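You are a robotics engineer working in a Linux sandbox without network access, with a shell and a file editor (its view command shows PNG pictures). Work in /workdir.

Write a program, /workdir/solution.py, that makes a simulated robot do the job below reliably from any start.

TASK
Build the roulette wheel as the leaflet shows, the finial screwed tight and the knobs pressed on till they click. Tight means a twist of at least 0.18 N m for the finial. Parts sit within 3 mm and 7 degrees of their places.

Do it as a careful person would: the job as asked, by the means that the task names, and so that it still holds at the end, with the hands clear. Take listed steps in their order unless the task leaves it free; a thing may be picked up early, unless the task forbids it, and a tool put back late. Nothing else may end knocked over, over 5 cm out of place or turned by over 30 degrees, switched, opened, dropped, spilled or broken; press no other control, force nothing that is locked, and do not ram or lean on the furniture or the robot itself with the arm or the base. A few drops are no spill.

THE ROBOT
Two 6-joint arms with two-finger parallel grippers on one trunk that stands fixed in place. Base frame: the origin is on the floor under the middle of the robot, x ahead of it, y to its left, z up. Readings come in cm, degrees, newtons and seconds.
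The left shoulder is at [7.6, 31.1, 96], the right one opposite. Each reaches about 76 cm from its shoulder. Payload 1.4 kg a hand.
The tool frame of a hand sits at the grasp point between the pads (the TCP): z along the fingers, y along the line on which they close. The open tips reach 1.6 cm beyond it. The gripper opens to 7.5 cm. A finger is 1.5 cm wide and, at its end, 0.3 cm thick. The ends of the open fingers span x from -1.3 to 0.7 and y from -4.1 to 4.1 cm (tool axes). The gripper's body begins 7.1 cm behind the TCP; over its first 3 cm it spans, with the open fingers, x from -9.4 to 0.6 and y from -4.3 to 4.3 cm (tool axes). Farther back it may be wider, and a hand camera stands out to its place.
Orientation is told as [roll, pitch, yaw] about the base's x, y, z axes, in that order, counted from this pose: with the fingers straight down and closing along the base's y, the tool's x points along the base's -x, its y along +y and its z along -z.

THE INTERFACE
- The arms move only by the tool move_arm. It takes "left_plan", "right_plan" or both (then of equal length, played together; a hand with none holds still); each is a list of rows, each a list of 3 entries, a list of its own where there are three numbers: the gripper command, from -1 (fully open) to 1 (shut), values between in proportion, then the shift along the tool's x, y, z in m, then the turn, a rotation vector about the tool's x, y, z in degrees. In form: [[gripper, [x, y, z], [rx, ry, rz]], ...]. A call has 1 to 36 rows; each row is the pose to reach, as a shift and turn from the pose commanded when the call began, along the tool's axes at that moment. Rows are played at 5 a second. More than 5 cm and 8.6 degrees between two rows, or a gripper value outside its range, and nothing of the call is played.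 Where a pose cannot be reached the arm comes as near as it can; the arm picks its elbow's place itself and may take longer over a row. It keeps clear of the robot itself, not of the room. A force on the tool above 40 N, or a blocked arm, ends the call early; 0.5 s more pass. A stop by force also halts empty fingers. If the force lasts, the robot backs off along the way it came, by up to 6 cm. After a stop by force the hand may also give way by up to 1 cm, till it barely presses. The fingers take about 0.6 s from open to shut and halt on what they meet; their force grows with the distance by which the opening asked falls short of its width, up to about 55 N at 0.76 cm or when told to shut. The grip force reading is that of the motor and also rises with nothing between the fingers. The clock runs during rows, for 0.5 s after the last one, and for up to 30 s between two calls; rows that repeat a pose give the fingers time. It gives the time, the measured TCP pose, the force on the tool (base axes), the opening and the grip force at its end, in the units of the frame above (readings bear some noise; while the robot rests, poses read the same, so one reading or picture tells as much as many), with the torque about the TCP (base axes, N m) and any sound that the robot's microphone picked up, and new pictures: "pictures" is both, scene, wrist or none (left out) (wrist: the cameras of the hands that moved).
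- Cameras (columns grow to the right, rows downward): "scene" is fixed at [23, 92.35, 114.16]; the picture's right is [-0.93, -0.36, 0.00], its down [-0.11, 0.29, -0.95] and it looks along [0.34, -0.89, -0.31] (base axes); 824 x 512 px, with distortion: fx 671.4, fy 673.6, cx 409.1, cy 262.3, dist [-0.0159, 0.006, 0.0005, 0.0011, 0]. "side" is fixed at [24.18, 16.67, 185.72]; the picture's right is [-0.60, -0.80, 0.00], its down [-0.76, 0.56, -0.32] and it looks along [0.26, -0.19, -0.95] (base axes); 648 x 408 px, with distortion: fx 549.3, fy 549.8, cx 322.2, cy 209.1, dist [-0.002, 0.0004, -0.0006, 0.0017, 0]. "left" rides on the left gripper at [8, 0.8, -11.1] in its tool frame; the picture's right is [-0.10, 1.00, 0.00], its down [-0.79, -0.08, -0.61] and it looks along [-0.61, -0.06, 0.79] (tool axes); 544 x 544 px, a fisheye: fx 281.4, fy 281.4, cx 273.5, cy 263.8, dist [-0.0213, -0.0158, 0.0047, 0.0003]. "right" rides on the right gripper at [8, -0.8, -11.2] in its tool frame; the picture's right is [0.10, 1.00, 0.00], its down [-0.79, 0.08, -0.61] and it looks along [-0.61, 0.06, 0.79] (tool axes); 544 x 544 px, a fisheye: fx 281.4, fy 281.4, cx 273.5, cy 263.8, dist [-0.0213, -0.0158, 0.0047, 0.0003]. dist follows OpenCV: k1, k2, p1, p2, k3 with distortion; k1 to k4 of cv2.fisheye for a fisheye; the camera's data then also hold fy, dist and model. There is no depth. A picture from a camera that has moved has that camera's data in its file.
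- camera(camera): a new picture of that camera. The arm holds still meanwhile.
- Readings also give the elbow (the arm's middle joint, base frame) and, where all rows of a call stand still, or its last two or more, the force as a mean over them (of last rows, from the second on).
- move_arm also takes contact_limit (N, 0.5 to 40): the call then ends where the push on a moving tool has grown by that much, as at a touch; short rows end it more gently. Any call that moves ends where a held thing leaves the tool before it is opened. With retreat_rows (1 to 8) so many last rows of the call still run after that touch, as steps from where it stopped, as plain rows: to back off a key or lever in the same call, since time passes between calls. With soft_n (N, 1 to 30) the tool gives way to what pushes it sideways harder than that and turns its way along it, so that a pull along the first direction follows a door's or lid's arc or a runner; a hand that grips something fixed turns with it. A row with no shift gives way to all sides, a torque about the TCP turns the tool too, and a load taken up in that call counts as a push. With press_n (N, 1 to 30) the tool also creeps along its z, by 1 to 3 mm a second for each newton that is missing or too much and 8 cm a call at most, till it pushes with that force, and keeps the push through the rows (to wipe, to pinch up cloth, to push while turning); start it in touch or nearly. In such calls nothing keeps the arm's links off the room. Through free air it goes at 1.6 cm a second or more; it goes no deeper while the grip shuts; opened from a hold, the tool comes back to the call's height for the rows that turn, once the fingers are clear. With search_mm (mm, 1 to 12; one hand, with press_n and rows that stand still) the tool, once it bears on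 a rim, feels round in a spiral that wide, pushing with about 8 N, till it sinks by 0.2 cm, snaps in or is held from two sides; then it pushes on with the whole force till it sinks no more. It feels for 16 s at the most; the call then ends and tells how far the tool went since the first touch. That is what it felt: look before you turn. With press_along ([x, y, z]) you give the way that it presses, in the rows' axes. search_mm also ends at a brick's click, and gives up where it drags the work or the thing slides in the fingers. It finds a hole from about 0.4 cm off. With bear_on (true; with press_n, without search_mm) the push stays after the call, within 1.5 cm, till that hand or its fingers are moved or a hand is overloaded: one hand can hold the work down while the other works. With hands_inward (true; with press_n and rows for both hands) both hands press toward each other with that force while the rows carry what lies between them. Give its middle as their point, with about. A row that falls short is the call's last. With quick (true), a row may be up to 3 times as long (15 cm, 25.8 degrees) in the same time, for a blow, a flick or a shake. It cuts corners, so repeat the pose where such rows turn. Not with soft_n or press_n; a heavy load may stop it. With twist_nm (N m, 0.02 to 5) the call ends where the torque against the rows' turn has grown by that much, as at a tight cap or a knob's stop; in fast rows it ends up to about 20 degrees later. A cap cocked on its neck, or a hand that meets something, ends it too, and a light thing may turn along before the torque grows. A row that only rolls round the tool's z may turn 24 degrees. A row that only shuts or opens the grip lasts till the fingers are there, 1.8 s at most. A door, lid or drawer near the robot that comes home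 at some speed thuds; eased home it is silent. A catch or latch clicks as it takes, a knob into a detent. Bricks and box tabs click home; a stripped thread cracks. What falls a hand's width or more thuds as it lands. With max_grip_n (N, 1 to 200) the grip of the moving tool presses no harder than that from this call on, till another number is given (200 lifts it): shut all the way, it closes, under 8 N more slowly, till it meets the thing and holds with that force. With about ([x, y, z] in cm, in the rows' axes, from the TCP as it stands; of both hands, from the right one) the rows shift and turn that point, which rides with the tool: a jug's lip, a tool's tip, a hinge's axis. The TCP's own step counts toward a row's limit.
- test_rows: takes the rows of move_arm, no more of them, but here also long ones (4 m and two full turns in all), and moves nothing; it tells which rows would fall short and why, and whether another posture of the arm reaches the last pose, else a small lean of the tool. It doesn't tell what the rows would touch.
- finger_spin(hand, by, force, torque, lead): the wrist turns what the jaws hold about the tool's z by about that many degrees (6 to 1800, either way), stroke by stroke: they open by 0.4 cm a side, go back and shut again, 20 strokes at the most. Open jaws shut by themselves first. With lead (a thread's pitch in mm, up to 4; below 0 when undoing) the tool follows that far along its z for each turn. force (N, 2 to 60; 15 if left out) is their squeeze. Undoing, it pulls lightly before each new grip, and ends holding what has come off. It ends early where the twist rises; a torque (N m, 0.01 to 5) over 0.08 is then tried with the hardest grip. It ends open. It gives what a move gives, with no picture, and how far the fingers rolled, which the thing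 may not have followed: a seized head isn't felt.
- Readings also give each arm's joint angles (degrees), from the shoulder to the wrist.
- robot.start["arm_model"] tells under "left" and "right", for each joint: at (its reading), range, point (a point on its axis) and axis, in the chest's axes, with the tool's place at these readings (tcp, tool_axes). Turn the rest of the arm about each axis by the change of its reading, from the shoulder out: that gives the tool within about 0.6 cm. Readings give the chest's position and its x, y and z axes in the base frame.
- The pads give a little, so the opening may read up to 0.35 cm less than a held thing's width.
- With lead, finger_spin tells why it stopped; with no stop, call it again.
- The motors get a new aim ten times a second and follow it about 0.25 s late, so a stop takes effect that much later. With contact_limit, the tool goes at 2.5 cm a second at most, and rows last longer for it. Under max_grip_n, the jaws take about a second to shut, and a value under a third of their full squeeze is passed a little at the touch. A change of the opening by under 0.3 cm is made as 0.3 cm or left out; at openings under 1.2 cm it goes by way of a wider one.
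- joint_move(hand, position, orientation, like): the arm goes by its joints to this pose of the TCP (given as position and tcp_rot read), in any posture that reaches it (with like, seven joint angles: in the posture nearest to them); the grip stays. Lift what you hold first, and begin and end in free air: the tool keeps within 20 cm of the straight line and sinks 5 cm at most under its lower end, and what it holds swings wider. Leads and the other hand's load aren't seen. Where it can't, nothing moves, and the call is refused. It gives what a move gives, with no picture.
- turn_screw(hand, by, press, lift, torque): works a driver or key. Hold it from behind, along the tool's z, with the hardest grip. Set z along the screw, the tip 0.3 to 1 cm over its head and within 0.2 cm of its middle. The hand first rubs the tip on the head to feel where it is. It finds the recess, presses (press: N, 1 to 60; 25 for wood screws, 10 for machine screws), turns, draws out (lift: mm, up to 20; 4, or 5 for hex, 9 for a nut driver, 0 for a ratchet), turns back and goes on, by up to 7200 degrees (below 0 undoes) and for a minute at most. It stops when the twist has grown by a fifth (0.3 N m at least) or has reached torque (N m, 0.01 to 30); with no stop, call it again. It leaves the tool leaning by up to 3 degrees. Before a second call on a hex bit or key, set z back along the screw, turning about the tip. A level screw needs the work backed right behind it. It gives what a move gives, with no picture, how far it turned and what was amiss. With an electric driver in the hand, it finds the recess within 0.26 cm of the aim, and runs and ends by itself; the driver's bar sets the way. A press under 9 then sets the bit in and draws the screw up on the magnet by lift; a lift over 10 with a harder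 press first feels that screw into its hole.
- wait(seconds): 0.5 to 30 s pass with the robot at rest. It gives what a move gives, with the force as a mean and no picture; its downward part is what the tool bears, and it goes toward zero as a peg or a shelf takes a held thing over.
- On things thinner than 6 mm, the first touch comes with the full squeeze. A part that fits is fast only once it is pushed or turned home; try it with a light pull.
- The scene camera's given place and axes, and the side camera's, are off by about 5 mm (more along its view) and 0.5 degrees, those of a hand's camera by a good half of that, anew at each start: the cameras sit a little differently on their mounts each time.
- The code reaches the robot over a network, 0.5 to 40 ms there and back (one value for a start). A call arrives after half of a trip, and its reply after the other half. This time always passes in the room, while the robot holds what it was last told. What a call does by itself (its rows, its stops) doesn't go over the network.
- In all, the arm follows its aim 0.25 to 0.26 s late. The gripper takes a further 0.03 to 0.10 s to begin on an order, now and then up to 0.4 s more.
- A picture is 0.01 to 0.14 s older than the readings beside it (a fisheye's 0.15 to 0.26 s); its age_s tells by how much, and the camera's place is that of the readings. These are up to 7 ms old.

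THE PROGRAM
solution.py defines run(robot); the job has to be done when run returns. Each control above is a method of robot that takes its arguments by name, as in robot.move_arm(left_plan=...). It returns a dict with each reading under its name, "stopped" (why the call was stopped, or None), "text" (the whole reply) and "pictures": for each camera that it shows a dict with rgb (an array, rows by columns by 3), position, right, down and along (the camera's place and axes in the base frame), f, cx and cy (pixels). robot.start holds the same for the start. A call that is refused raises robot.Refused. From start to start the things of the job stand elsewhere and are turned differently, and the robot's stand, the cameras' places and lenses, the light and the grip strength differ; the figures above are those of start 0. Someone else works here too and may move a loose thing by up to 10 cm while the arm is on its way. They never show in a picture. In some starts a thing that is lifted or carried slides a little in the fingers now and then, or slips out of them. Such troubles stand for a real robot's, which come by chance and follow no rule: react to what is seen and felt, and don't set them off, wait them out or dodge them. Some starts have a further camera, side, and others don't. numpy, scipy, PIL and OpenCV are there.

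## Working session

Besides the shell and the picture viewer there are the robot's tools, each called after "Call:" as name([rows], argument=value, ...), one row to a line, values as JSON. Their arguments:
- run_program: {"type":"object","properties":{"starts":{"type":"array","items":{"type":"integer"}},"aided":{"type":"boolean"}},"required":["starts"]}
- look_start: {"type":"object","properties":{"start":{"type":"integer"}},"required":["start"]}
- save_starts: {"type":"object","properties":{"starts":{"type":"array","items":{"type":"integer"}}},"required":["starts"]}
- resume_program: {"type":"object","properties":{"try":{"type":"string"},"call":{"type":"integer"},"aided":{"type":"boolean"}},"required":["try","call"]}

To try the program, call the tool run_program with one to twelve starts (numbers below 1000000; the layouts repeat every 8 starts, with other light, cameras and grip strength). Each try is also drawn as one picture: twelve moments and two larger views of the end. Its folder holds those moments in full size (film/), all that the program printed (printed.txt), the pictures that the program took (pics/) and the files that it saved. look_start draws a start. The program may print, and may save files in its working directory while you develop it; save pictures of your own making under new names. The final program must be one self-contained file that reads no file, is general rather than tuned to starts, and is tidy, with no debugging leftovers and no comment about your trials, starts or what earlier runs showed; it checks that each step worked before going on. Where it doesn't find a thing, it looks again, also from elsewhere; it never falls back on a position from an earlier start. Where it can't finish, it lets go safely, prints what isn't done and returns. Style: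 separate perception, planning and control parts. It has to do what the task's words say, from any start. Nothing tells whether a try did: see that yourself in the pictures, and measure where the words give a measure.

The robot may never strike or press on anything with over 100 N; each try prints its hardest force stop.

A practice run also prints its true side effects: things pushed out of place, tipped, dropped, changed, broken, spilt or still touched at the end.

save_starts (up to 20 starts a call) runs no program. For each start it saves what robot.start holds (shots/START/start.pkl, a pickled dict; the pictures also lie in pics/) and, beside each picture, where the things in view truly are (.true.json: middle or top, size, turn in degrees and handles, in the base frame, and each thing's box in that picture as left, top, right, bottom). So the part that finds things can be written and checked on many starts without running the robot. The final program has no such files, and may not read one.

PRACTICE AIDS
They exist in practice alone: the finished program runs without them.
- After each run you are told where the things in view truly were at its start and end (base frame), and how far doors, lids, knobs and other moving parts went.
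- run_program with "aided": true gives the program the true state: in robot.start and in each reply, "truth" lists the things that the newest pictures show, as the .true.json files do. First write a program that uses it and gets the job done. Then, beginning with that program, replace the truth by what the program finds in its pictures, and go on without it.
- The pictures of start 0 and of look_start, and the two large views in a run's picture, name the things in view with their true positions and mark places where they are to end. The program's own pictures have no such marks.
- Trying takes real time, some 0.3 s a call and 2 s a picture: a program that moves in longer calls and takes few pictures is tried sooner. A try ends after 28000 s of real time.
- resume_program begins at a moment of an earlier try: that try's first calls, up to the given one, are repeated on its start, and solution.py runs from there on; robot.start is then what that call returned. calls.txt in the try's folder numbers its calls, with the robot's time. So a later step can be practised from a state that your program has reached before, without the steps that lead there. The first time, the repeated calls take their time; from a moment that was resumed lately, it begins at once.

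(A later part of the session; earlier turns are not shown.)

```bash
cd /workdir; wc -l src/*; cat src/00_head.py src/10_geometry.py src/20_models.py
```

```text
    24 src/00_head.py
   280 src/10_geometry.py
   265 src/20_models.py
   216 src/30_vision.py
   200 src/35_calibration.py
   184 src/37_table.py
   127 src/39_world.py
   143 src/50_space.py
   147 src/52_grasps.py
   179 src/53_wheel.py
    58 src/55_views.py
   157 src/60_arm.py
    96 src/70_cell.py
   185 src/80_fitter.py
   169 src/85_turner.py
   153 src/90_job.py
  2583 total
"""Builds the roulette wheel with two arms, guided by the hand cameras.

Lengths are in cm and angles in radians; a pose is a 4 x 4 matrix in the base frame.
The file has five parts: geometry, models, perception, planning and control.
"""
import itertools
import math
from contextlib import suppress
from dataclasses import dataclass, field
from functools import cached_property, lru_cache

import cv2
import numpy as np
from scipy.optimize import linear_sum_assignment
from scipy.spatial import ConvexHull
from scipy.spatial.transform import Rotation

DEG = math.pi / 180
SIDES = ("left", "right")
AHEAD, UP = np.array([1.0, 0.0, 0.0]), np.array([0.0, 0.0, 1.0])


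class Trouble(Exception):
    """A step cannot be done as things stand."""
# ======================================================================================
# Geometry
# ======================================================================================

def rot_x(angle):
    c, s = math.cos(angle), math.sin(angle)
    return np.array([[1, 0, 0], [0, c, -s], [0, s, c]])


def rot_y(angle):
    c, s = math.cos(angle), math.sin(angle)
    return np.array([[c, 0, s], [0, 1, 0], [-s, 0, c]])


def rot_z(angle):
    c, s = math.cos(angle), math.sin(angle)
    return np.array([[c, -s, 0], [s, c, 0], [0, 0, 1]])


def rotation(vector):
    return cv2.Rodrigues(np.asarray(vector, float))[0]


def rotation_vector(matrix):
    cosine = (np.trace(matrix) - 1) / 2
    if cosine < -0.9:
        return Rotation.from_matrix(matrix).as_rotvec()
    axis = np.array([matrix[2, 1] - matrix[1, 2], matrix[0, 2] - matrix[2, 0], matrix[1, 0] - matrix[0, 1]]) / 2
    sine = math.sqrt(axis @ axis)
    return axis * (math.atan2(sine, cosine) / sine) if sine > 1e-12 else axis


def frame(place=(0, 0, 0), axes=None):
    pose = np.eye(4)
    pose[:3, 3] = place
    if axes is not None:
        pose[:3, :3] = axes
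    return pose


def upright(place, yaw=0.0):
    return frame(place, rot_z(yaw))


def inverse(pose):
    return frame(-pose[:3, 3] @ pose[:3, :3], pose[:3, :3].T)


def carry(pose, points):
    """Takes points from the pose's own axes to the outer ones."""
    return np.asarray(points) @ pose[:3, :3].T + pose[:3, 3]


def localise(pose, points):
    """Takes points from the outer axes to the pose's own."""
    return (np.asarray(points) - pose[:3, 3]) @ pose[:3, :3]


def nudged(pose, step):
    """Shifts a pose by step[:3] and turns it about its origin by step[3:], in the outer axes."""
    return frame(pose[:3, 3] + step[:3], rotation(step[3:]) @ pose[:3, :3])


def step_between(start, end):
    return np.concatenate([end[:3, 3] - start[:3, 3], rotation_vector(end[:3, :3] @ start[:3, :3].T)])


def shifted(pose, shift):
    return frame(pose[:3, 3] + shift, pose[:3, :3])


def raised(pose, height):
    return shifted(pose, height * UP)


def swung(pose, centre, angle):
    """Turns a pose about the vertical through a point."""
    return upright(centre, angle) @ shifted(pose, -np.asarray(centre))


def yaw_of(pose):
    return math.atan2(pose[1, 0] - pose[0, 1], pose[0, 0] + pose[1, 1])


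def tilt_of(pose):
    return math.acos(min(1.0, max(-1.0, pose[2, 2])))


def wrapped(angle, period=2 * math.pi):
    return (angle + period / 2) % period - period / 2


def heading(vector):
    return math.atan2(vector[1], vector[0])


def direction(angle):
    return np.array([math.cos(angle), math.sin(angle), 0.0])


def length(vector):
    return float(np.linalg.norm(vector))


def unit(vectors):
    return vectors / (np.linalg.norm(vectors, axis=-1, keepdims=True) + 1e-12)


def apart(first, second):
    """The level distance between two poses."""
    return length(first[:2, 3] - second[:2, 3])


def spread(shift, height, tilt, yaw):
    """The covariance of a pose that is known to within these amounts."""
    return np.diag(np.square([shift, shift, height, tilt, tilt, yaw]))


def spread_in(axes, deviations):
    """The covariance of a pose from its six deviations along and about the given axes."""
    both = np.kron(np.eye(2), axes)
    return both @ np.diag(np.square(deviations)) @ both.T


# ---- solids --------------------------------------------------------------------------
# A solid tells how far points are from it and which lines of sight it cuts, and it gives
# the edges seen from an eye as rows of (point, tangent, colour step across the edge).
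# Its lumps are sets of points whose hulls together make up its silhouette, less what
# shows through both ends of its bore.

ANY_STEP = (0, 0, 0)


def edge_rows(points, tangents, step=ANY_STEP):
    rows = np.empty((len(points), 9))
    rows[:, :3], rows[:, 3:6], rows[:, 6:] = points, tangents, step
    return rows


def line_edge(start, end, spacing, step=ANY_STEP):
    start, end = np.asarray(start, float), np.asarray(end, float)
    count = max(1, round(length(end - start) / spacing) - 1)
    along = np.arange(1, count + 1)[:, None] / (count + 1)
    return edge_rows(start + along * (end - start), unit(end - start), step)


def ring_edge(radius, height, spacing, step=ANY_STEP):
    angles = np.linspace(0, 2 * math.pi, int(np.clip(2 * math.pi * radius / spacing, 8, 140)), endpoint=False)
    c, s = np.cos(angles), np.sin(angles)
    return edge_rows(np.c_[radius * c, radius * s, height + 0 * c], np.c_[-s, c, 0 * c], step)


class Lathe:
    """A solid of revolution. Its outline of (radius, height) runs outward along the bottom.

    rings are the corners of the outline that show as edges, limbs those that show only against
    the background, and flanks the stretches that do so.
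    """

    def __init__(self, outline, rings=(), flanks=(), limbs=()):
        self.outline = np.array(outline, float)
        self.rings, self.flanks, self.limbs = rings, flanks, limbs
        self.radius, self.top = self.outline.max(axis=0)
        self.bottom = self.outline[:, 1].min()
        self.cell = 0.02 if self.radius < 4 else 0.04
        self.corners = np.vstack([ring_edge(radius, height, 1.5)[:, :3] for radius, height in self.outline])
        self.lumps = [np.vstack([ring_edge(radius, height, 0.3 + radius / 8)[:, :3] for radius, height in pair])
                      for pair in zip(self.outline, self.outline[1:]) if pair[1][1] > pair[0][1]]
        self.bore = [ring_edge(radius, height, 0.2)[:, :3] for radius, height in self.outline[[0, -1]] if radius]

    @cached_property
    def grid(self):
        corners = np.round(((self.outline - (0, self.bottom - 1)) / self.cell) * 16).astype(np.int32)
        solid = np.zeros(corners.max(axis=0)[::-1] // 16 + round(1 / self.cell), np.uint8)
        cv2.fillPoly(solid, [corners], 1, shift=4)
        outside, inside = (cv2.distanceTransform(part, cv2.DIST_L2, 0) for part in (1 - solid, solid))
        return (outside - np.maximum(inside - 1, 0)) * self.cell

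    def distance(self, points):
        rows, columns = self.grid.shape
        column = np.hypot(points[..., 0], points[..., 1]) / self.cell
        row = (points[..., 2] - self.bottom + 1) / self.cell
        near_column, near_row = np.minimum(column, columns - 1), np.clip(row, 0, rows - 1)
        near = self.grid[(near_row + 0.5).astype(int), (near_column + 0.5).astype(int)]
        beyond = np.hypot(column - near_column, row - near_row) * self.cell
        return np.where(beyond > 0, np.maximum(np.hypot(near, beyond), beyond + 0.98), near)

    def cuts(self, points, eye, margin):
        rays = eye - points
        far = np.linalg.norm(rays, axis=1)
        rays /= far[:, None]
        half = (self.top - self.bottom) / 2
        offset = points - (0, 0, self.bottom + half)
        middle = -(offset * rays).sum(axis=1)
        chord = np.sqrt(np.maximum(middle ** 2 - (offset ** 2).sum(axis=1) + self.radius ** 2 + half ** 2 + 0.3, 0))
        travelled, far = np.maximum(middle - chord, 0.12), np.minimum(far, middle + chord)
        cut = np.zeros(len(points), bool)
        live = np.flatnonzero(travelled < far)
        for _ in range(40):
            if not len(live):
                break
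            free = self.distance(points[live] + travelled[live, None] * rays[live]) - margin
            cut[live] = free < 0
            travelled[live] += np.maximum(free, 0.1)
            live = live[(free >= 0) & (travelled[live] < far[live])]
        return cut

    def edges(self, eye, spacing):
        found = [ring_edge(*self.outline[index], spacing) for index in self.rings]
        for index in self.limbs:
            rows = ring_edge(*self.outline[index], spacing)
            out = unit(rows[:, :2]) @ eye[:2] - self.outline[index, 0]
            facing = [rise * out > run * (eye[2] - rows[:, 2])
                      for run, rise in np.diff(self.outline[index - 1:index + 2], axis=0)]
            found.append(rows[facing[0] != facing[1]])
        for index in self.flanks:
            (low_r, low_z), (high_r, high_z) = self.outline[index:index + 2]
            cosine = (low_r + (high_r - low_r) * (eye[2] - low_z) / (high_z - low_z)) / (length(eye[:2]) + 1e-9)
            if abs(cosine) < 0.9:
                for side in (-1, 1):
                    out = direction(heading(eye) + side * math.acos(cosine))
                    found.append(line_edge(low_r * out + low_z * UP, high_r * out + high_z * UP, spacing))
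        return found


class Convex:
    """The hull of some corners; lines are the pairs of corners that show as edges."""

    def __init__(self, corners, lines=()):
        self.corners, self.lines = np.array(corners, float), lines
        self.planes = np.unique(ConvexHull(self.corners).equations.round(6), axis=0)
        self.box, self.lumps, self.bore = (self.corners.min(axis=0), self.corners.max(axis=0)), [self.corners], []

    def distance(self, points):
        beyond = np.linalg.norm(points - np.clip(points, *self.box), axis=-1)
        faces = (points @ self.planes[:, :3].T + self.planes[:, 3]).max(axis=-1)
        return np.where(faces > 0, np.maximum(faces, beyond), faces)

    def cuts(self, points, eye, margin):
        here = points @ self.planes[:, :3].T + self.planes[:, 3] - margin
        there = self.planes[:, :3] @ eye + self.planes[:, 3] - margin
        crossing = here / (here - there + 1e-12)
        enter = np.where(here > 0, np.where(there > 0, np.inf, crossing), 0).max(axis=1)
        leave = np.where((here <= 0) & (there > 0), crossing, 1).min(axis=1)
        return enter < leave

    def edges(self, eye, spacing):
        return [line_edge(self.corners[a], self.corners[b], spacing) for a, b in self.lines]


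def box(xs, ys, zs, lines=()):
    return Convex(list(itertools.product(xs, ys, zs)), lines)


class Shape:
    """A thing made of placed solids; marks(spacing) gives further edges on its surface."""

    def __init__(self, solids, marks=None):
        self.solids = [item if isinstance(item, tuple) else (item, np.eye(4)) for item in solids]
        self.marks = marks
        self.corners = np.vstack([carry(place, solid.corners) for solid, place in self.solids])
        self.lumps = [carry(place, lump) for solid, place in self.solids for lump in solid.lumps]
        self.bore = self.solids[0][0].bore
        self.extent = np.linalg.norm(self.corners, axis=1).max()

    def distance(self, points):
        return np.min([solid.distance(localise(place, points)) for solid, place in self.solids], axis=0)

    def cuts(self, points, eye, margin):
        return np.any([solid.cuts(localise(place, points), localise(place, eye), margin)
                       for solid, place in self.solids], axis=0)

    def edges(self, eye, spacing):
        """The edges that the shape itself does not hide from the eye."""
        found = list(self.marks(spacing)) if self.marks else []
        for solid, place in self.solids:
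            for rows in solid.edges(localise(place, eye), spacing):
                found.append(edge_rows(carry(place, rows[:, :3]), rows[:, 3:6] @ place[:3, :3].T, rows[:, 6:]))
        rows = np.vstack(found)
        return rows[~self.cuts(rows[:, :3], eye, -0.015)]
# ======================================================================================
# Models of the parts and of the robot. A part's origin is the middle of its underside.
# ======================================================================================

SLOT_RADIUS, SLOT_HEIGHT = 11.0, 3.93
SLOTS = [upright(SLOT_RADIUS * direction(k * 45 * DEG) + SLOT_HEIGHT * UP, (45 * k + 90 * (1 - k % 2)) * DEG)
         for k in range(8)]
DEFLECTOR_SEATS = tuple(raised(slot, -0.93) for slot in SLOTS)
PINS = [4.55 * direction(k * 90 * DEG) for k in range(4)]


def rectangle_edges(place, half_length, half_width, spacing, step=ANY_STEP):
    corners = carry(place, np.array([[1, 1, 0], [-1, 1, 0], [-1, -1, 0], [1, -1, 0]]) * (half_length, half_width, 0))
    return [line_edge(a, b, spacing, step) for a, b in zip(corners, np.roll(corners, -1, axis=0))]


def bowl_rings(spacing):
    return [ring_edge(9.37, 3.58, spacing, (1, 0, 0.5)), ring_edge(12.66, 4.03, spacing, (-1, 0, -1)),
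            ring_edge(14.18, 5.71, 2 * spacing, (1, 0, 1)), ring_edge(14.71, 5.71, 2 * spacing, (-1, 0, -1))]


def bowl_slots(spacing):
    return [edge for slot in SLOTS for edge in
            rectangle_edges(raised(slot, 0.04), 0.6, 0.3, min(spacing, 0.2), (1, 0, 0))
            + rectangle_edges(raised(slot, 0.04), 0.95, 0.61, min(spacing, 0.3))]


BOWL_BODY = Lathe([(0, 0), (15.15, 0), (15.15, 5.3), (14.8, 5.65), (14.0, 5.65), (12.7, 3.98), (9.4, 3.54),
                   (9.4, 1.1), (0.6, 1.1), (0.6, 4.0), (0.4, 4.3), (0, 4.3)])
BOWL = Shape([BOWL_BODY], bowl_rings)

DEFLECTOR = Shape([
    Convex([(x, y, z) for z in (0.89, 1.57) for x, y in
            ((1.3, 0), (0.45, 0.6), (-0.45, 0.6), (-1.3, 0), (-0.45, -0.6), (0.45, -0.6))]
           + [(0.4, 0, 1.95), (-0.4, 0, 1.95)],
           [(6, 7), (7, 8), (8, 9), (9, 10), (10, 11), (11, 6), (12, 13), (12, 6), (12, 7), (12, 11),
            (13, 8), (13, 9), (13, 10)]),
    box((-0.55, 0.55), (-0.25, 0.25), (0, 0.9))])

BEARING = Shape([Lathe([(0.64, 0), (1.6, 0), (1.6, 1.0), (0.64, 1.0)], rings=(1, 2, 3), flanks=(1,))],
                lambda spacing: [ring_edge(1.35, 1.01, spacing, (0, 0, 1)), ring_edge(0.94, 1.01, spacing, (0, 0, -1))])

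ROTOR = Shape([Lathe([(0, 0), (9.05, 0), (9.05, 1.3), (5.48, 1.52), (1.53, 2.58), (1.53, 4.37), (0.35, 4.37),
                      (0.35, 9.15), (0.39, 9.15), (0.39, 9.97), (0.28, 10.1), (0, 10.1)],
                     rings=(2, 4, 5, 10), flanks=(4, 6, 8))],
              lambda spacing: [ring_edge(5.48, 1.53, spacing, (-1, 0, -1))])

TURRET = Shape([Lathe([(0.42, 0), (1.6, 0), (1.6, 0.35), (1.18, 0.66), (0.96, 2.8), (1.2, 3.0), (1.2, 3.4), (0.42, 3.4)],
                      rings=(1, 2, 3, 6, 7), flanks=(3, 5))])

CROSS = Shape([Lathe([(0.51, 0), (1.2, 0), (1.2, 1.17), (0.51, 1.17)], rings=(1, 2, 3), flanks=(1,))]
              + [(solid, upright(pin, heading(pin))) for pin in PINS for solid in (
                  box((-3.4, -0.55), (-0.265, 0.265), (0.03, 0.49), [(1, 5), (3, 7), (0, 4), (2, 6)]),
                  Lathe([(0, 0), (0.565, 0), (0.565, 0.5), (0.21, 0.5), (0.21, 1.33), (0, 1.33)],
                        rings=(1, 2, 4), flanks=(3,)))])

FINIAL = Shape([Lathe([(0, 0), (1.3, 0), (1.3, 1.36), (0.3, 2.15), (0.57, 2.76), (0.18, 3.4), (0, 3.4)],
                      rings=(1, 2, 5), flanks=(1, 2, 4), limbs=(4,))])

KNOB = Shape([Lathe([(0, 0), (0.745, 0), (0.75, 1.11), (0.665, 1.5), (0.36, 1.8), (0, 1.8)],
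                    rings=(1,), flanks=(1, 2, 3), limbs=(2, 3, 4))])

TRAY_HOLES = [upright((x, y, 1.0)) for x in (-6.9, -2.3, 2.3, 6.9) for y in (-2.5, 2.5)]
TRAY = Shape([box((-8.8, 8.8), (-4.2, 4.2), (0, 1.59), [(1, 3), (3, 7), (7, 5), (5, 1), (0, 2), (2, 6), (6, 4), (4, 0)])])
OVERSIZE = Shape([Lathe([(0, 0), (2.6, 0), (2.6, 3.4), (0, 3.4)])])


@lru_cache(maxsize=32)
def bowl_shapes(filled):
    """The bowl with deflectors in the numbered slots: without its rings, and with them."""
    solids = [BOWL_BODY] + [(DEFLECTOR.solids[0][0], DEFLECTOR_SEATS[slot]) for slot in filled]
    return Shape(solids, bowl_slots), Shape(solids, lambda spacing: bowl_rings(spacing) + bowl_slots(spacing))


@dataclass(eq=False)
class Kind:
    """A kind of part, how it is gripped, and where it belongs.

    It is gripped across width, with the finger tips at tip_height over its origin; the opening
    then reads gap. grip_turns are the hand's possible yaws relative to it; a round part has none.
    Its seats count from a part of the kind base, and it first meets that part entry above them.
    Its weight is in N.
    """
    name: str
    shape: Shape
    width: float = 0.0
    gap: float = 0.0
    tip_height: float = 0.0
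    grip_turns: tuple = ()
    base: "Kind" = None
    seats: tuple = ()
    entry: float = 0.0
    weight: float = 0.0

    @property
    def opening(self):
        return self.width + 1.4

    @property
    def height(self):
        return self.shape.corners[:, 2].max()


def on_axis(height):
    return (upright(height * UP),)


A_BOWL, A_TRAY, A_STRANGER = Kind("bowl", BOWL), Kind("tray", TRAY), Kind("stranger", TURRET)
A_DEFLECTOR = Kind("deflector", DEFLECTOR, 1.2, 1.07, 1.07, (0, 180 * DEG), A_BOWL, DEFLECTOR_SEATS, 0.93, 0.1)
A_BEARING = Kind("bearing", BEARING, 3.2, 2.87, 0.2, (), A_BOWL, on_axis(1.0), 3.3, 0.4)
A_ROTOR = Kind("rotor", ROTOR, 0.7, 0.7, 6.3, (), A_BOWL, on_axis(2.0), 2.3, 4.6)
A_TURRET = Kind("turret", TURRET, 2.4, 2.06, 1.2, (), A_ROTOR, on_axis(4.4), 5.7, 0.7)
A_CROSS = Kind("cross", CROSS, 2.4, 2.15, 0.25, tuple(k * DEG for k in (45, 135, 225, 315)), A_ROTOR, on_axis(7.8), 2.3, 0.6)
A_FINIAL = Kind("finial", FINIAL, 2.6, 2.45, 0.3, (), A_ROTOR, on_axis(9.7), 0.4, 0.5)
A_KNOB = Kind("knob", KNOB, 1.5, 1.39, 0.3, (), A_CROSS, tuple(upright(pin + 0.5 * UP) for pin in PINS), 0.83, 0.05)
LEAFLET_ORDER = (A_DEFLECTOR, A_BEARING, A_ROTOR, A_TURRET, A_CROSS, A_FINIAL, A_KNOB)
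SMALL_KINDS = (A_BEARING, A_TURRET, A_FINIAL, A_KNOB)

FINIAL_TIGHT, THREAD_PITCH = 9.0, 0.125
ROTOR_PIVOT, ROTOR_PLAY = 1.6, 4.4 * DEG


@dataclass(eq=False)
class Thing:
    """A thing, or a seat for one. Its place counts from the thing that it is on, if any."""
    kind: Kind
    place: np.ndarray
    on: "Thing" = None

    @property
    def pose(self):
        return self.place if self.on is None else self.on.pose @ self.place

    @property
    def point(self):
        return self.pose[:3, 3]

    @property
    def root(self):
        return self if self.on is None else self.on.root

    def found_at(self, pose):
        """Takes over a measured pose; what the thing is on shifts with it."""
        self.root.place = shifted(self.root.place, pose[:3, 3] - self.point)
        self.place = swung(self.place, self.place[:3, 3], yaw_of(pose) - yaw_of(self.pose))


# ---- the hand, in the tool's axes ------------------------------------------------------

OPEN, FINGER_FRONT, FINGER_TIP = 7.5, 0.55, 1.65
FINGER_BACK = [(0.334, 1.37), (0.555, 0.17), (0.73, -0.93), (1.027, -1.73), (1.53, -2.93), (2.19, -4.53)]


def finger_slant(z):
    return -0.58 - 0.89 * (FINGER_TIP - z)


def finger_piece(side, sections):
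    return Convex([(x, side * y, z) for z, thickness in sections
                   for x in (FINGER_FRONT, finger_slant(z)) for y in (0.03, 0.03 + thickness)])


FINGER_PIECES = [(side, finger_piece(side, sections)) for side in (-1, 1)
                 for sections in ([(FINGER_TIP, 0.3), (-0.8, 0.735)], [(-0.8, 0.735), (-6.5, 3.0)])]


def fingers(gap):
    return Shape([(piece, frame((0, side * gap / 2, 0))) for side, piece in FINGER_PIECES])


class FingerLines:
    """The outline of the open fingers as their own camera sees it."""

    def __init__(self, gap):
        self.gap = gap

    def edges(self, eye, spacing):
        found = []
        for side in (-1, 1):
            back = [(FINGER_FRONT + 0.02, y, z) for y, z in FINGER_BACK]
            lines = [(a, b, spacing) for a, b in zip(back, back[1:])]
            lines += [((-1.24, 0.06, 1.27), (-3.36, 0.06, -1.83), spacing),
                      ((FINGER_FRONT, 0.06, 0.9), (FINGER_FRONT, 0.06, -4.1), spacing),
                      ((FINGER_FRONT, 0.08, FINGER_TIP), (FINGER_FRONT, 0.28, FINGER_TIP), 0.05)]
            for *ends, pace in lines:
                found.append(line_edge(*(np.add(ends, (0, self.gap / 2, 0)) * (1, side, 1)), pace))
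        return np.vstack(found)


@lru_cache(maxsize=64)
def hand_balls(gap):
    """Balls (x, y, z, radius) that cover the hand, its camera and the camera's bracket."""
    balls = [(x, side * (gap / 2 + y), z, 0.03 + 0.06 * (FINGER_TIP - z))
             for thickness, z in [(0.3, FINGER_TIP), (0.43, 0.9), *FINGER_BACK[1:], (2.15, -6.5)]
             for x in np.linspace(finger_slant(z), FINGER_FRONT, 3 if z > -2 else 5)
             for y in ((0.1, thickness) if z > -1 else (thickness,)) for side in (-1, 1)]
    balls += [(x, y, -8.6, 2.0) for x in (-8.2, -5.6, -3.0, -0.6) for y in (-3.0, 0, 3.0)]
    balls += [(8, y, -11.1, 1.9) for y in (-0.8, 0.8)]
    return np.array(balls + [(5, 0, -13, 2), (1.5, 0, -14, 2), (-4.4, 0, -12, 3.6), (-4.4, 0, -16.6, 4.2)])


# ---- the arm ---------------------------------------------------------------------------

UPPER_ARM, FOREARM, WRIST_LINK = 26.4, np.array([24.5, 0.0, 6.0]), 7.4
SHOULDER_OUT, HAND_OFFSET = 2.0, np.array([4.4, 0.0, 16.63])
FLANGE_TO_TOOL = np.array([[0.0, 0, 1], [0, 1, 0], [-1, 0, 0]])
HAND_DOWN = np.diag([-1.0, 1, -1])
JOINT_LOW = np.array([-140, -86, -70, -86, -86, -116]) * DEG
JOINT_HIGH = np.array([140, 116, 83, 86, 86, 116]) * DEG
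STIFFNESS, MOST_GIVE = np.array([80, 80, 80, 10, 10, 10.0]), 8.0
PLATE = Shape([box((-8, 16), (-42, 42), (79, 85.2))])


def hand_axes(yaw, lean=0.0):
    """Fingers down and closing across the yaw, their tips leaning out along it."""
    return rot_z(yaw) @ rot_y(-lean) @ HAND_DOWN


def plate_gap(reading):
    """How far the robot takes a hand to be from its shoulder plate; it reckons with open fingers."""
    balls = hand_balls(OPEN)
    return (PLATE.distance(carry(reading, balls[:, :3])) - balls[:, 3]).min() if reading[0, 3] < 34 else np.inf


def arm_points(base, joints):
    """The shoulder, elbow, pitch joint and wrist, and the tool's axes."""
    swing = rot_z(joints[0])
    shoulder = base + swing[:, 0] * SHOULDER_OUT
    elbow = shoulder + swing @ rot_y(joints[1])[:, 2] * UPPER_ARM
    pitch = elbow + swing @ rot_y(joints[1] + joints[2]) @ FOREARM
    axes = swing @ rot_y(joints[1] + joints[2] + joints[3])
    wrist = pitch + axes[:, 0] * WRIST_LINK
    return shoulder, elbow, pitch, wrist, axes @ rot_z(joints[4]) @ rot_x(joints[5]) @ FLANGE_TO_TOOL


def tool_pose(base, joints):
    *_, wrist, axes = arm_points(base, joints)
    return frame(wrist + axes @ HAND_OFFSET, axes)


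def joints_for(base, pose):
    """The joint angles, elbow up, that put the tool at a pose; None if it is too far."""
    wrist = pose[:3, 3] - pose[:3, :3] @ HAND_OFFSET - base
    swing = heading(wrist)
    axes = rot_z(-swing) @ pose[:3, :3] @ FLANGE_TO_TOOL.T
    pitch = math.atan2(-axes[2, 0], axes[0, 0])
    out = math.hypot(wrist[0], wrist[1]) - SHOULDER_OUT - WRIST_LINK * math.cos(pitch)
    up = wrist[2] + WRIST_LINK * math.sin(pitch)
    forearm = math.hypot(FOREARM[0], FOREARM[2])
    cosine = (out ** 2 + up ** 2 - UPPER_ARM ** 2 - forearm ** 2) / (2 * UPPER_ARM * forearm)
    if abs(cosine) > 1:
        return None
    bend = math.acos(cosine)
    shoulder = math.atan2(out, up) - math.atan2(forearm * math.sin(bend), UPPER_ARM + forearm * cosine)
    elbow = bend - math.atan2(FOREARM[0], FOREARM[2])
    return np.array([swing, shoulder, elbow, pitch - shoulder - elbow,
                     math.asin(min(1.0, max(-1.0, axes[1, 0]))), math.atan2(-axes[1, 2], axes[1, 1])])


def arm_balls(base, joints):
    """Balls that cover the forearm and the wrist with its motor."""
    _, elbow, pitch, wrist, _ = arm_points(base, joints)
    outward = (rot_z(joints[0]) @ rot_y(joints[1:4].sum()))[:, 2]
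    centres = [*np.linspace(elbow, pitch, 6), wrist + 3.5 * outward, wrist + 7 * outward]
    return np.c_[centres, [4.5] * 6 + [4, 4]]
```

```bash
cd /workdir; cat src/30_vision.py src/35_calibration.py
```

```text
# ======================================================================================
# Perception
# ======================================================================================

class View:
    """A picture of a hand's fisheye camera; pose is where that camera is believed to be."""

    ORIENTATIONS = 8

    def __init__(self, picture, pose):
        self.rgb, self.pose = picture["rgb"], pose
        self.focal = np.array([picture["f"], picture.get("fy", picture["f"])])
        self.centre = np.array([picture["cx"], picture["cy"]])
        self.lens = np.array(picture["dist"], float)
        self.hand, self.blockers, self.cloth = None, [], None

    @property
    def eye(self):
        return self.pose[:3, 3]

    def _bend(self, angle):
        square = np.minimum(angle * angle, 2.5)
        return 1 + square * (self.lens[0] + square * (self.lens[1] + square * (self.lens[2] + square * self.lens[3])))

    def project(self, points):
        local = localise(self.pose, points)
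        across = np.hypot(local[..., 0], local[..., 1]) + 1e-12
        angle = np.arctan2(across, local[..., 2])
        return local[..., :2] * (angle * self._bend(angle) / across)[..., None] * self.focal + self.centre

    def rays(self, pixels):
        offset = (np.asarray(pixels, float) - self.centre) / self.focal
        bent = np.linalg.norm(offset, axis=-1) + 1e-12
        angle = bent
        for _ in range(6):
            angle = bent / self._bend(angle)
        local = np.concatenate([offset * (np.sin(angle) / bent)[..., None], np.cos(angle)[..., None]], axis=-1)
        return local @ self.pose[:3, :3].T

    def on_level(self, pixels, height):
        rays = self.rays(pixels)
        return self.eye + rays * ((height - self.eye[2]) / np.minimum(rays[..., 2], -0.02))[..., None]

    def shows(self, points, blockers=()):
        """Which points lie in the picture, above the hand's body and behind no blocker."""
        pixels = self.project(points)
        offset = pixels - self.centre
        seen = (np.linalg.norm(offset, axis=1) < 1.02 * self.focal[0]) & (offset[:, 1] < 0.3 * self.focal[1])
        seen &= (pixels > 4).all(axis=1) & (pixels[:, 0] < self.rgb.shape[1] - 5)
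        for shape, pose, margin in itertools.chain(self.blockers, blockers):
            if seen.any():
                seen[seen] = ~shape.cuts(localise(pose, points[seen]), localise(pose, self.eye), margin)
        return seen

    @cached_property
    def tones(self):
        """Lightness, redness and yellowness, each relative to the brightness round about."""
        smooth = cv2.GaussianBlur(self.rgb.astype(np.float32), (0, 0), 0.6)
        mix = np.float32([[1 / 3, 1 / 3, 1 / 3], [1.5, -1.5, 0], [0.75, 0.75, -1.5]])
        return cv2.transform(smooth, mix), cv2.GaussianBlur(smooth.mean(axis=2), (0, 0), 3) + 12

    @cached_property
    def edge_maps(self):
        """For each orientation, how surely an edge with that normal passes by each pixel."""
        tones, level = self.tones
        across, down = (cv2.Sobel(tones, cv2.CV_32F, *order, scale=1 / 8) / level[..., None]
                        for order in ((1, 0), (0, 1)))
        uneven, skew = (across ** 2 - down ** 2).sum(axis=2), 2 * (across * down).sum(axis=2)
        uneven, skew = (cv2.GaussianBlur(part, (0, 0), 0.7) for part in (uneven, skew))
        size = np.hypot(uneven, skew) + 1e-9
        strength = size / (size + 0.05 ** 2)
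        strength *= np.sqrt(size / cv2.dilate(size, np.ones((5, 5), np.uint8)))
        angles = np.arange(self.ORIENTATIONS) * 2 * math.pi / self.ORIENTATIONS
        return np.float32([strength * np.maximum((uneven * math.cos(a) + skew * math.sin(a)) / size, 0) ** 3
                           for a in angles])

    @cached_property
    def hues(self):
        """Red and blue relative to green, and green itself, all as logarithms."""
        logs = np.log(cv2.GaussianBlur(self.rgb.astype(np.float32), (0, 0), 0.9) + 8)
        return cv2.transform(logs, np.float32([[1, -1, 0], [0, -1, 1], [0, 1, 0]]))

    @cached_property
    def oddness(self):
        """From 0 to 1, how unlike the table top round about each pixel is."""
        coarse = cv2.resize(self.hues, None, fx=0.25, fy=0.25, interpolation=cv2.INTER_AREA)
        usual = np.float32([*self.cloth, 0])
        for _ in range(4):
            like = np.exp(-np.square(coarse[..., :2] - usual[:2]).sum(axis=2, keepdims=True) / 0.012) + 1e-12
            usual = (like * coarse).sum(axis=(0, 1)) / like.sum()
            usual[:2] = np.clip(usual[:2], self.cloth - 0.08, self.cloth + 0.08)
        like = np.exp(-np.square(coarse[..., :2] - usual[:2]).sum(axis=2) / 0.025)
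        local = cv2.GaussianBlur(like[..., None] * coarse, (0, 0), 5) + 0.02 * usual
        local /= cv2.GaussianBlur(like, (0, 0), 5)[..., None] + 0.02
        local[..., :2] = np.clip(local[..., :2], usual[:2] - 0.07, usual[:2] + 0.07)
        change = self.hues - cv2.resize(local, self.hues.shape[1::-1])
        far = np.square(change[..., :2] / 0.13).sum(axis=2) + np.square(np.maximum(change[..., 2], 0) / 0.35)
        return far ** 2 / (1 + far ** 2)

    def crossings(self, pixels, normals, steps, reach):
        """The offsets and strengths of the four strongest edges along each normal."""
        pace = 0.5 if reach < 6 else 1.0
        offsets = np.arange(-reach - 1, reach + 1.01, pace)
        line = pixels[:, None] + normals[:, None] * offsets[:, None]
        sideways = 1.2 * normals[:, None, ::-1] * (-1, 1)
        tones, level = self.tones
        profile = sum(sample(tones, line + k * sideways) for k in (-1, 0, 1)) / 3
        slope = (profile[:, 2:] - profile[:, :-2]) / (2 * pace)
        strength = np.linalg.norm(slope, axis=2) * ((slope * steps[:, None]).sum(axis=2) >= 0)
        before, peak, after = strength[:, :-2], strength[:, 1:-1], strength[:, 2:]
        places = offsets[2:-2] + pace * 0.5 * (before - after) / np.minimum(before - 2 * peak + after, -1e-9)
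        peak = peak * ((peak > before) & (peak >= after)) / sample(level, line[:, 2:-2])
        best = np.argsort(-peak, axis=1)[:, :4]
        return np.take_along_axis(places, best, 1), np.take_along_axis(peak, best, 1)


def sample(image, pixels, blend=cv2.INTER_CUBIC):
    pixels = pixels.astype(np.float32)
    return cv2.remap(image, pixels[..., 0], pixels[..., 1], blend, borderMode=cv2.BORDER_REPLICATE)


class Outline:
    """The edges of a shape at a pose as they would show in a view."""

    def __init__(self, view, shape, pose, blockers=()):
        spacing = 3.0 * length(view.eye - pose[:3, 3]) / view.focal[0]
        rows = shape.edges(localise(pose, view.eye), spacing)
        points = carry(pose, rows[:, :3])
        seen = view.shows(points, blockers)
        self.share = seen.mean()
        self.view, self.pose, self.rows, self.points = view, pose, rows[seen], points[seen]
        self.pixels = view.project(self.points)
        tangents = unit(view.project(self.points + 0.01 * self.rows[:, 3:6] @ pose[:3, :3].T) - self.pixels)
        self.normals = tangents[:, ::-1] * (-1, 1)

    def __len__(self):
        return len(self.points)

    def slopes(self):
        """How each pixel moves with a nudge of the pose: an array of points x 2 x 6."""
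        by_shift = np.stack([self.view.project(self.points + 1e-3 * axis) - self.pixels for axis in np.eye(3)], 2) * 1e3
        lever = (self.points - self.pose[:3, 3])[:, None]
        return np.concatenate([by_shift, np.cross(lever, by_shift)], axis=2)

    def best_shift(self, reach):
        """The shift in the picture at which the outline lies best on edges, and how well."""
        maps = self.view.edge_maps
        count, rows, columns = maps.shape
        kinds = np.round(np.arctan2(self.normals[:, 1], self.normals[:, 0]) / math.pi * count).astype(int) % count
        total = np.zeros((2 * reach + 1,) * 2, np.float32)
        for kind, (u, v) in zip(kinds, np.round(self.pixels).astype(int) - reach):
            patch = maps[kind, max(v, 0):v + len(total), max(u, 0):u + len(total)]
            top, left = max(-v, 0), max(-u, 0)
            total[top:top + patch.shape[0], left:left + patch.shape[1]] += patch
        total = cv2.GaussianBlur(total, (0, 0), 0.8) / len(self)
        offsets = np.arange(-reach, reach + 1)
        total *= 1 - 0.1 * (offsets ** 2 + offsets[:, None] ** 2) / reach ** 2
        v, u = np.unravel_index(total.argmax(), total.shape)
        return np.array([u - reach, v - reach], float), float(total[v, u])


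@dataclass
class Match:
    """A shape fitted to a picture. score is the share of its visible edges that were found."""
    pose: np.ndarray
    score: float = 0.0
    share: float = 0.0
    information: np.ndarray = field(default_factory=lambda: np.zeros((6, 6)))
    outline: Outline = None
    weights: np.ndarray = None
    errors: np.ndarray = None


def search(view, shape, pose, doubt, blockers=(), yaws=(0.0,)):
    """Slides and turns the outline over the picture, as far as the doubt allows."""
    best = Match(pose)
    for yaw in yaws:
        outline = Outline(view, shape, nudged(pose, [0, 0, 0, 0, 0, yaw]), blockers)
        if len(outline) < 8:
            continue
        slope = outline.slopes().mean(axis=0)[:, :3]
        blur = slope @ doubt[:3, :3] @ slope.T
        shift, score = outline.best_shift(int(np.clip(2.5 * math.sqrt(np.linalg.eigvalsh(blur)[1]), 3, 70)))
        if score > best.score:
            best = Match(shifted(outline.pose, doubt[:3, :3] @ slope.T @ np.linalg.solve(blur, shift)), score)
    return best


def refine(view, shape, pose, doubt, blockers=(), expected=None, reaches=(5, 3, 2)):
    """Draws the outline onto the nearest edges; the doubt is about the expected pose."""
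    expected = pose if expected is None else expected
    prior = np.linalg.inv(doubt)
    for reach in reaches:
        outline = Outline(view, shape, pose, blockers)
        if len(outline) < 8:
            return Match(pose)
        slopes = np.einsum("nk,nkj->nj", outline.normals, outline.slopes())
        offsets, strengths = view.crossings(outline.pixels, outline.normals, outline.rows[:, 6:], reach)
        trust = strengths ** 2.5 / (strengths ** 2 + 0.05 ** 2) / np.sqrt(strengths.max(axis=1, keepdims=True) + 1e-9)
        pull, step = prior @ step_between(pose, expected), np.zeros(6)
        for width in np.geomspace(0.5 * reach, max(0.6, 0.2 * reach), 8):
            errors = offsets - (slopes @ step)[:, None]
            weights = trust * np.exp(-0.5 * (errors / width) ** 2)
            weights /= weights.sum(axis=1, keepdims=True) + 0.15
            weighted = slopes.T * (0.6 / width ** 2)
            information = (weighted * weights.sum(axis=1)) @ slopes
            step = np.linalg.solve(information + prior, weighted @ (weights * offsets).sum(axis=1) + pull)
        pose = nudged(pose, step)
    found = weights.sum(axis=1)
    errors = (weights * offsets).sum(axis=1) / (found + 1e-9)
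    return Match(pose, float(found.mean() / 0.87), outline.share, information, outline, found, errors)


def locate(view, shape, expected, doubt, blockers=(), yaws=(0.0,)):
    rough = search(view, shape, expected, doubt, blockers, yaws)
    return refine(view, shape, rough.pose, doubt, blockers, expected) if rough.score else rough
# ---- where the hands truly are -------------------------------------------------------

class ArmModel:
    """Turns an arm's readings into the true pose of its hand and camera, and back."""

    # Joint offsets, joint gains, sag of three joints, three link lengths, tool shift, base shift.
    DEVIATIONS = np.concatenate([[3 * DEG] * 6, [0.007] * 6, [0.6 * DEG] * 3, [0.008] * 3, [0.1] * 3, [0.2] * 3])

    def __init__(self, base, mount, lens):
        self.base, self.mount, self.lens = base, mount, lens
        self.errors = np.zeros(len(self.DEVIATIONS))
        self.cloth = None

    def hand(self, joints, errors=None):
        offsets, gains, sag, stretch, tool, base = np.split(self.errors if errors is None else errors,
                                                            (6, 12, 15, 18, 21))
        true = joints + offsets + gains * joints
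        true[1:4] += sag * (math.sin(joints[1]), math.cos(joints[1] + joints[2]), math.cos(joints[1:4].sum()))
        *points, axes = arm_points(self.base + base, true)
        return frame(points[-1] + stretch @ np.diff(points, axis=0) + axes @ (HAND_OFFSET + tool), axes)

    def joints(self, pose):
        """The readings at which the hand is truly at a pose; None if it is out of reach."""
        wanted = joints = joints_for(self.base, pose)
        for _ in range(3):
            reached = None if joints is None else joints_for(self.base, self.hand(joints))
            if reached is None:
                return None
            joints = joints + wanted - reached
        return joints

    def strain(self, joints, force, point):
        """The give of the joints when the hand pushes on a point with a force in N."""
        pose = self.hand(joints)
        slopes = np.array([step_between(pose, self.hand(joints + 1e-5 * axis)) for axis in np.eye(6)]) * 1e5
        return slopes @ np.r_[force, np.cross(point - pose[:3, 3], force)] / 100 / STIFFNESS

    def strength(self, pose, point):
        """How hard the hand can press down on a point before the robot takes the arm for blocked."""
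        joints = self.joints(pose)
        aim = self.hand(joints + self.strain(joints, -10 * UP, point))
        return 10 * MOST_GIVE / length(aim[:3, 3] - pose[:3, 3])

    def sight_fingers(self, shots):
        """Finds the camera's true place on the hand from pictures of the fingers."""
        doubt = spread(0.35, 0.35, 0.25 * DEG, 0.25 * DEG)
        prior = np.linalg.inv(doubt)
        matches = [locate(View(shot.picture, self.mount), FingerLines(shot.gap), np.eye(4), doubt) for shot in shots]
        matches = [match for match in matches if match.score > 0.55]
        if not matches:
            raise Trouble("a hand camera does not show its fingers")
        steps = np.array([step_between(np.eye(4), match.pose) for match in matches])
        usual = np.argsort(np.linalg.norm(steps - np.median(steps, axis=0), axis=1))[:max(1, len(steps) * 4 // 5)]
        total = prior + sum(matches[k].information for k in usual)
        step = np.linalg.solve(total, sum((matches[k].information + prior) @ steps[k] for k in usual))
        self.mount = inverse(nudged(np.eye(4), step)) @ self.mount


@dataclass
class Shot:
    """A picture with the readings beside it."""
    model: ArmModel
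    picture: dict
    joints: np.ndarray
    gap: float
    load: tuple = None

    def view(self, past_load=True):
        """The picture at the camera's true pose; what the hand holds may count as hiding what is behind it."""
        hand = self.model.hand(self.joints)
        view = View(self.picture, hand @ self.model.mount)
        view.hand, view.blockers = hand, [(fingers(self.gap), hand, 0.08), (PLATE, np.eye(4), 0.5)]
        if self.load and past_load:
            view.blockers.append((self.load[0], hand @ self.load[1], 0.08))
        view.cloth = self.model.cloth
        return view


class Sighting:
    """The bowl as one shot shows it, relative to the hand."""

    NOISE = spread(0.06, 0.04, 0.12 * DEG, 0.16 * DEG)

    def __init__(self, shot, view, match):
        self.model, self.joints = shot.model, shot.joints
        self.hand_in_bowl = inverse(match.pose) @ view.hand
        to_hand = np.eye(6)
        to_hand[:3, 3:] = np.cross(np.eye(3), view.hand[:3, 3] - match.pose[:3, 3]).T
        own = np.linalg.inv(match.information / 5 + np.linalg.inv(spread(3, 3, 0.2, 0.2)))
        self.weight = np.linalg.inv(np.linalg.cholesky(to_hand @ own @ to_hand.T + self.NOISE))
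        self.bowl = match.pose


@dataclass
class Calibration:
    errors: dict
    bowls: list
    misfits: list
    cost: float


def calibrate(sightings, stands):
    """Fits the arms' errors so that the bowl stands still and level.

    stands numbers, for each sighting, the place where the bowl then stood. Gives the errors
    of each arm, the bowl's pose at each stand, and how badly each sighting fits.
    """
    models = list(dict.fromkeys(sighting.model for sighting in sightings))
    size, deviations = len(ArmModel.DEVIATIONS), ArmModel.DEVIATIONS
    first = [sightings[stands.index(stand)].bowl for stand in range(max(stands) + 1)]
    values = np.concatenate([model.errors / deviations for model in models]
                            + [[*bowl[:2, 3], yaw_of(bowl)] for bowl in first] + [[first[0][2, 3]]])
    free = size * len(models)
    prior = np.where(np.arange(len(values)) < free, 1.0, 1e-6)

    def misfit(sighting, own):
        hand = sighting.model.hand(sighting.joints, own[:size] * deviations)
        x, y, yaw, height = own[size:]
        seen = yaw_of(sighting.bowl)
        bowl = upright((x, y, height), seen + wrapped(yaw - seen, 90 * DEG))
        return sighting.weight @ step_between(hand, bowl @ sighting.hand_in_bowl)

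    for attempt in range(4):
        normal, pull, misfits = np.diag(prior), -prior * values * (prior == 1), []
        for sighting, stand in zip(sightings, stands):
            used = np.r_[size * models.index(sighting.model) + np.arange(size), free + 3 * stand + np.arange(3), -1]
            errors = misfit(sighting, values[used])
            slopes = np.array([misfit(sighting, values[used] + 1e-4 * axis) - errors for axis in np.eye(len(used))]) * 1e4
            weight = 1 / (1 + errors @ errors / 25) if attempt else 1
            normal[np.ix_(used, used)] += weight * slopes @ slopes.T
            pull[used] -= weight * slopes @ errors
            misfits.append(length(errors))
        values = values + np.linalg.solve(normal, pull)
    bowls = [upright((x, y, values[-1]), yaw) for x, y, yaw in values[free:-1].reshape(-1, 3)]
    errors = {model: values[size * k:size * (k + 1)] * deviations for k, model in enumerate(models)}
    cost = values[:free] @ values[:free] + 25 * np.log1p(np.square(misfits) / 25).sum()
    return Calibration(errors, bowls, misfits, cost)


def calibrate_allowing_a_move(sightings):
    """As calibrate; if the sightings disagree, the bowl may have been moved between two of them."""
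    count = len(sightings)
    still = calibrate(sightings, [0] * count)
    if max(still.misfits) < 6:
        return still
    moved = [calibrate(sightings, [0] * first + [1] * (count - first)) for first in range(1, count)]
    return min([still] + moved, key=lambda result: result.cost + 20 * len(result.bowls))


# ---- finding the bowl ----------------------------------------------------------------

def spot_bowl(view):
    """Seeks the bowl's light ring anywhere in a view, at any depth; gives its rough pose."""
    half, pace = 150, 0.012
    steps = np.arange(-half, half + 1) * pace
    rays = np.dstack([*np.meshgrid(steps, steps), -np.ones((len(steps),) * 2)])
    points = view.eye + 30 * rays
    seen = view.shows(points[::3, ::3].reshape(-1, 3)).reshape(points[::3, ::3].shape[:2]).astype(np.uint8)
    seen = cv2.erode(cv2.resize(seen, rays.shape[:2]), np.ones((5, 5), np.uint8))
    tones, level = (sample(image, view.project(points), cv2.INTER_LINEAR) for image in view.tones)
    warmth = cv2.GaussianBlur((tones[..., 0] + 0.7 * tones[..., 2]) / (level + 10), (0, 0), 1)
    slopes = [cv2.Sobel(warmth, cv2.CV_32F, *order, scale=1 / 8) for order in ((1, 0), (0, 1))]
    slopes = [part * seen / (np.hypot(*slopes) + 0.04) for part in slopes]
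    best = (0.0, None)
    for depth in np.geomspace(17, 48, 28):
        inner, outer = 9.37 / (depth + 0.45) / pace, 12.66 / depth / pace
        x, y = np.meshgrid(*[np.arange(-int(outer) - 3, int(outer) + 4, dtype=np.float32)] * 2)
        radius = np.hypot(x, y) + 1e-6
        rings = (np.exp(-(radius - inner) ** 2 / 3) / inner - np.exp(-(radius - outer) ** 2 / 3) / outer) / (38 * radius)
        score = sum(cv2.filter2D(part, -1, (rings * axis).astype(np.float32), borderType=cv2.BORDER_CONSTANT)
                    for part, axis in zip(slopes, (x, y)))
        at = np.unravel_index(score.argmax(), score.shape)
        if score[at] > best[0]:
            best = (score[at], upright(view.eye + depth * rays[at] - 4.03 * UP))
    return best


def fit_bowl(view, filled, expected, doubt, blockers=(), yaw_known=True):
    """Fits the bowl by its rings first and then by its slots, of which some may be filled."""
    slots, whole = bowl_shapes(filled)
    rough = search(view, BOWL, expected, doubt, blockers)
    pose = refine(view, BOWL, rough.pose, doubt, blockers, expected, (10, 5, 3)).pose
    turns = np.arange(-6, 7, 1.5) if yaw_known else np.arange(-45, 45, 1.5)
    outlines = [Outline(view, slots, pose @ upright((0, 0, 0), turn * DEG), blockers) for turn in turns]
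    pose = max(outlines, key=lambda outline: outline.best_shift(2)[1] if len(outline) else 0).pose
    return refine(view, whole, pose, doubt, blockers, reaches=(4, 2.5, 2))


def sight_bowl(shot, expected=None, filled=()):
    """The bowl in a shot, near where it is expected or else anywhere; None if it does not show well."""
    view, doubt = shot.view(), spread(1.5, 1.5, 4 * DEG, 0.5)
    yaw = 0.0 if expected is None else yaw_of(expected)
    for pose in [expected, None][expected is None:]:
        pose = spot_bowl(view)[1] if pose is None else pose
        if pose is not None:
            match = fit_bowl(view, filled, upright(pose[:3, 3], yaw), doubt, yaw_known=False)
            near = length(view.eye - match.pose[:3, 3]) < 60
            if match.score > 0.75 and match.share > 0.3 and near and tilt_of(match.pose) < 11 * DEG:
                return Sighting(shot, view, match)
    return None
```

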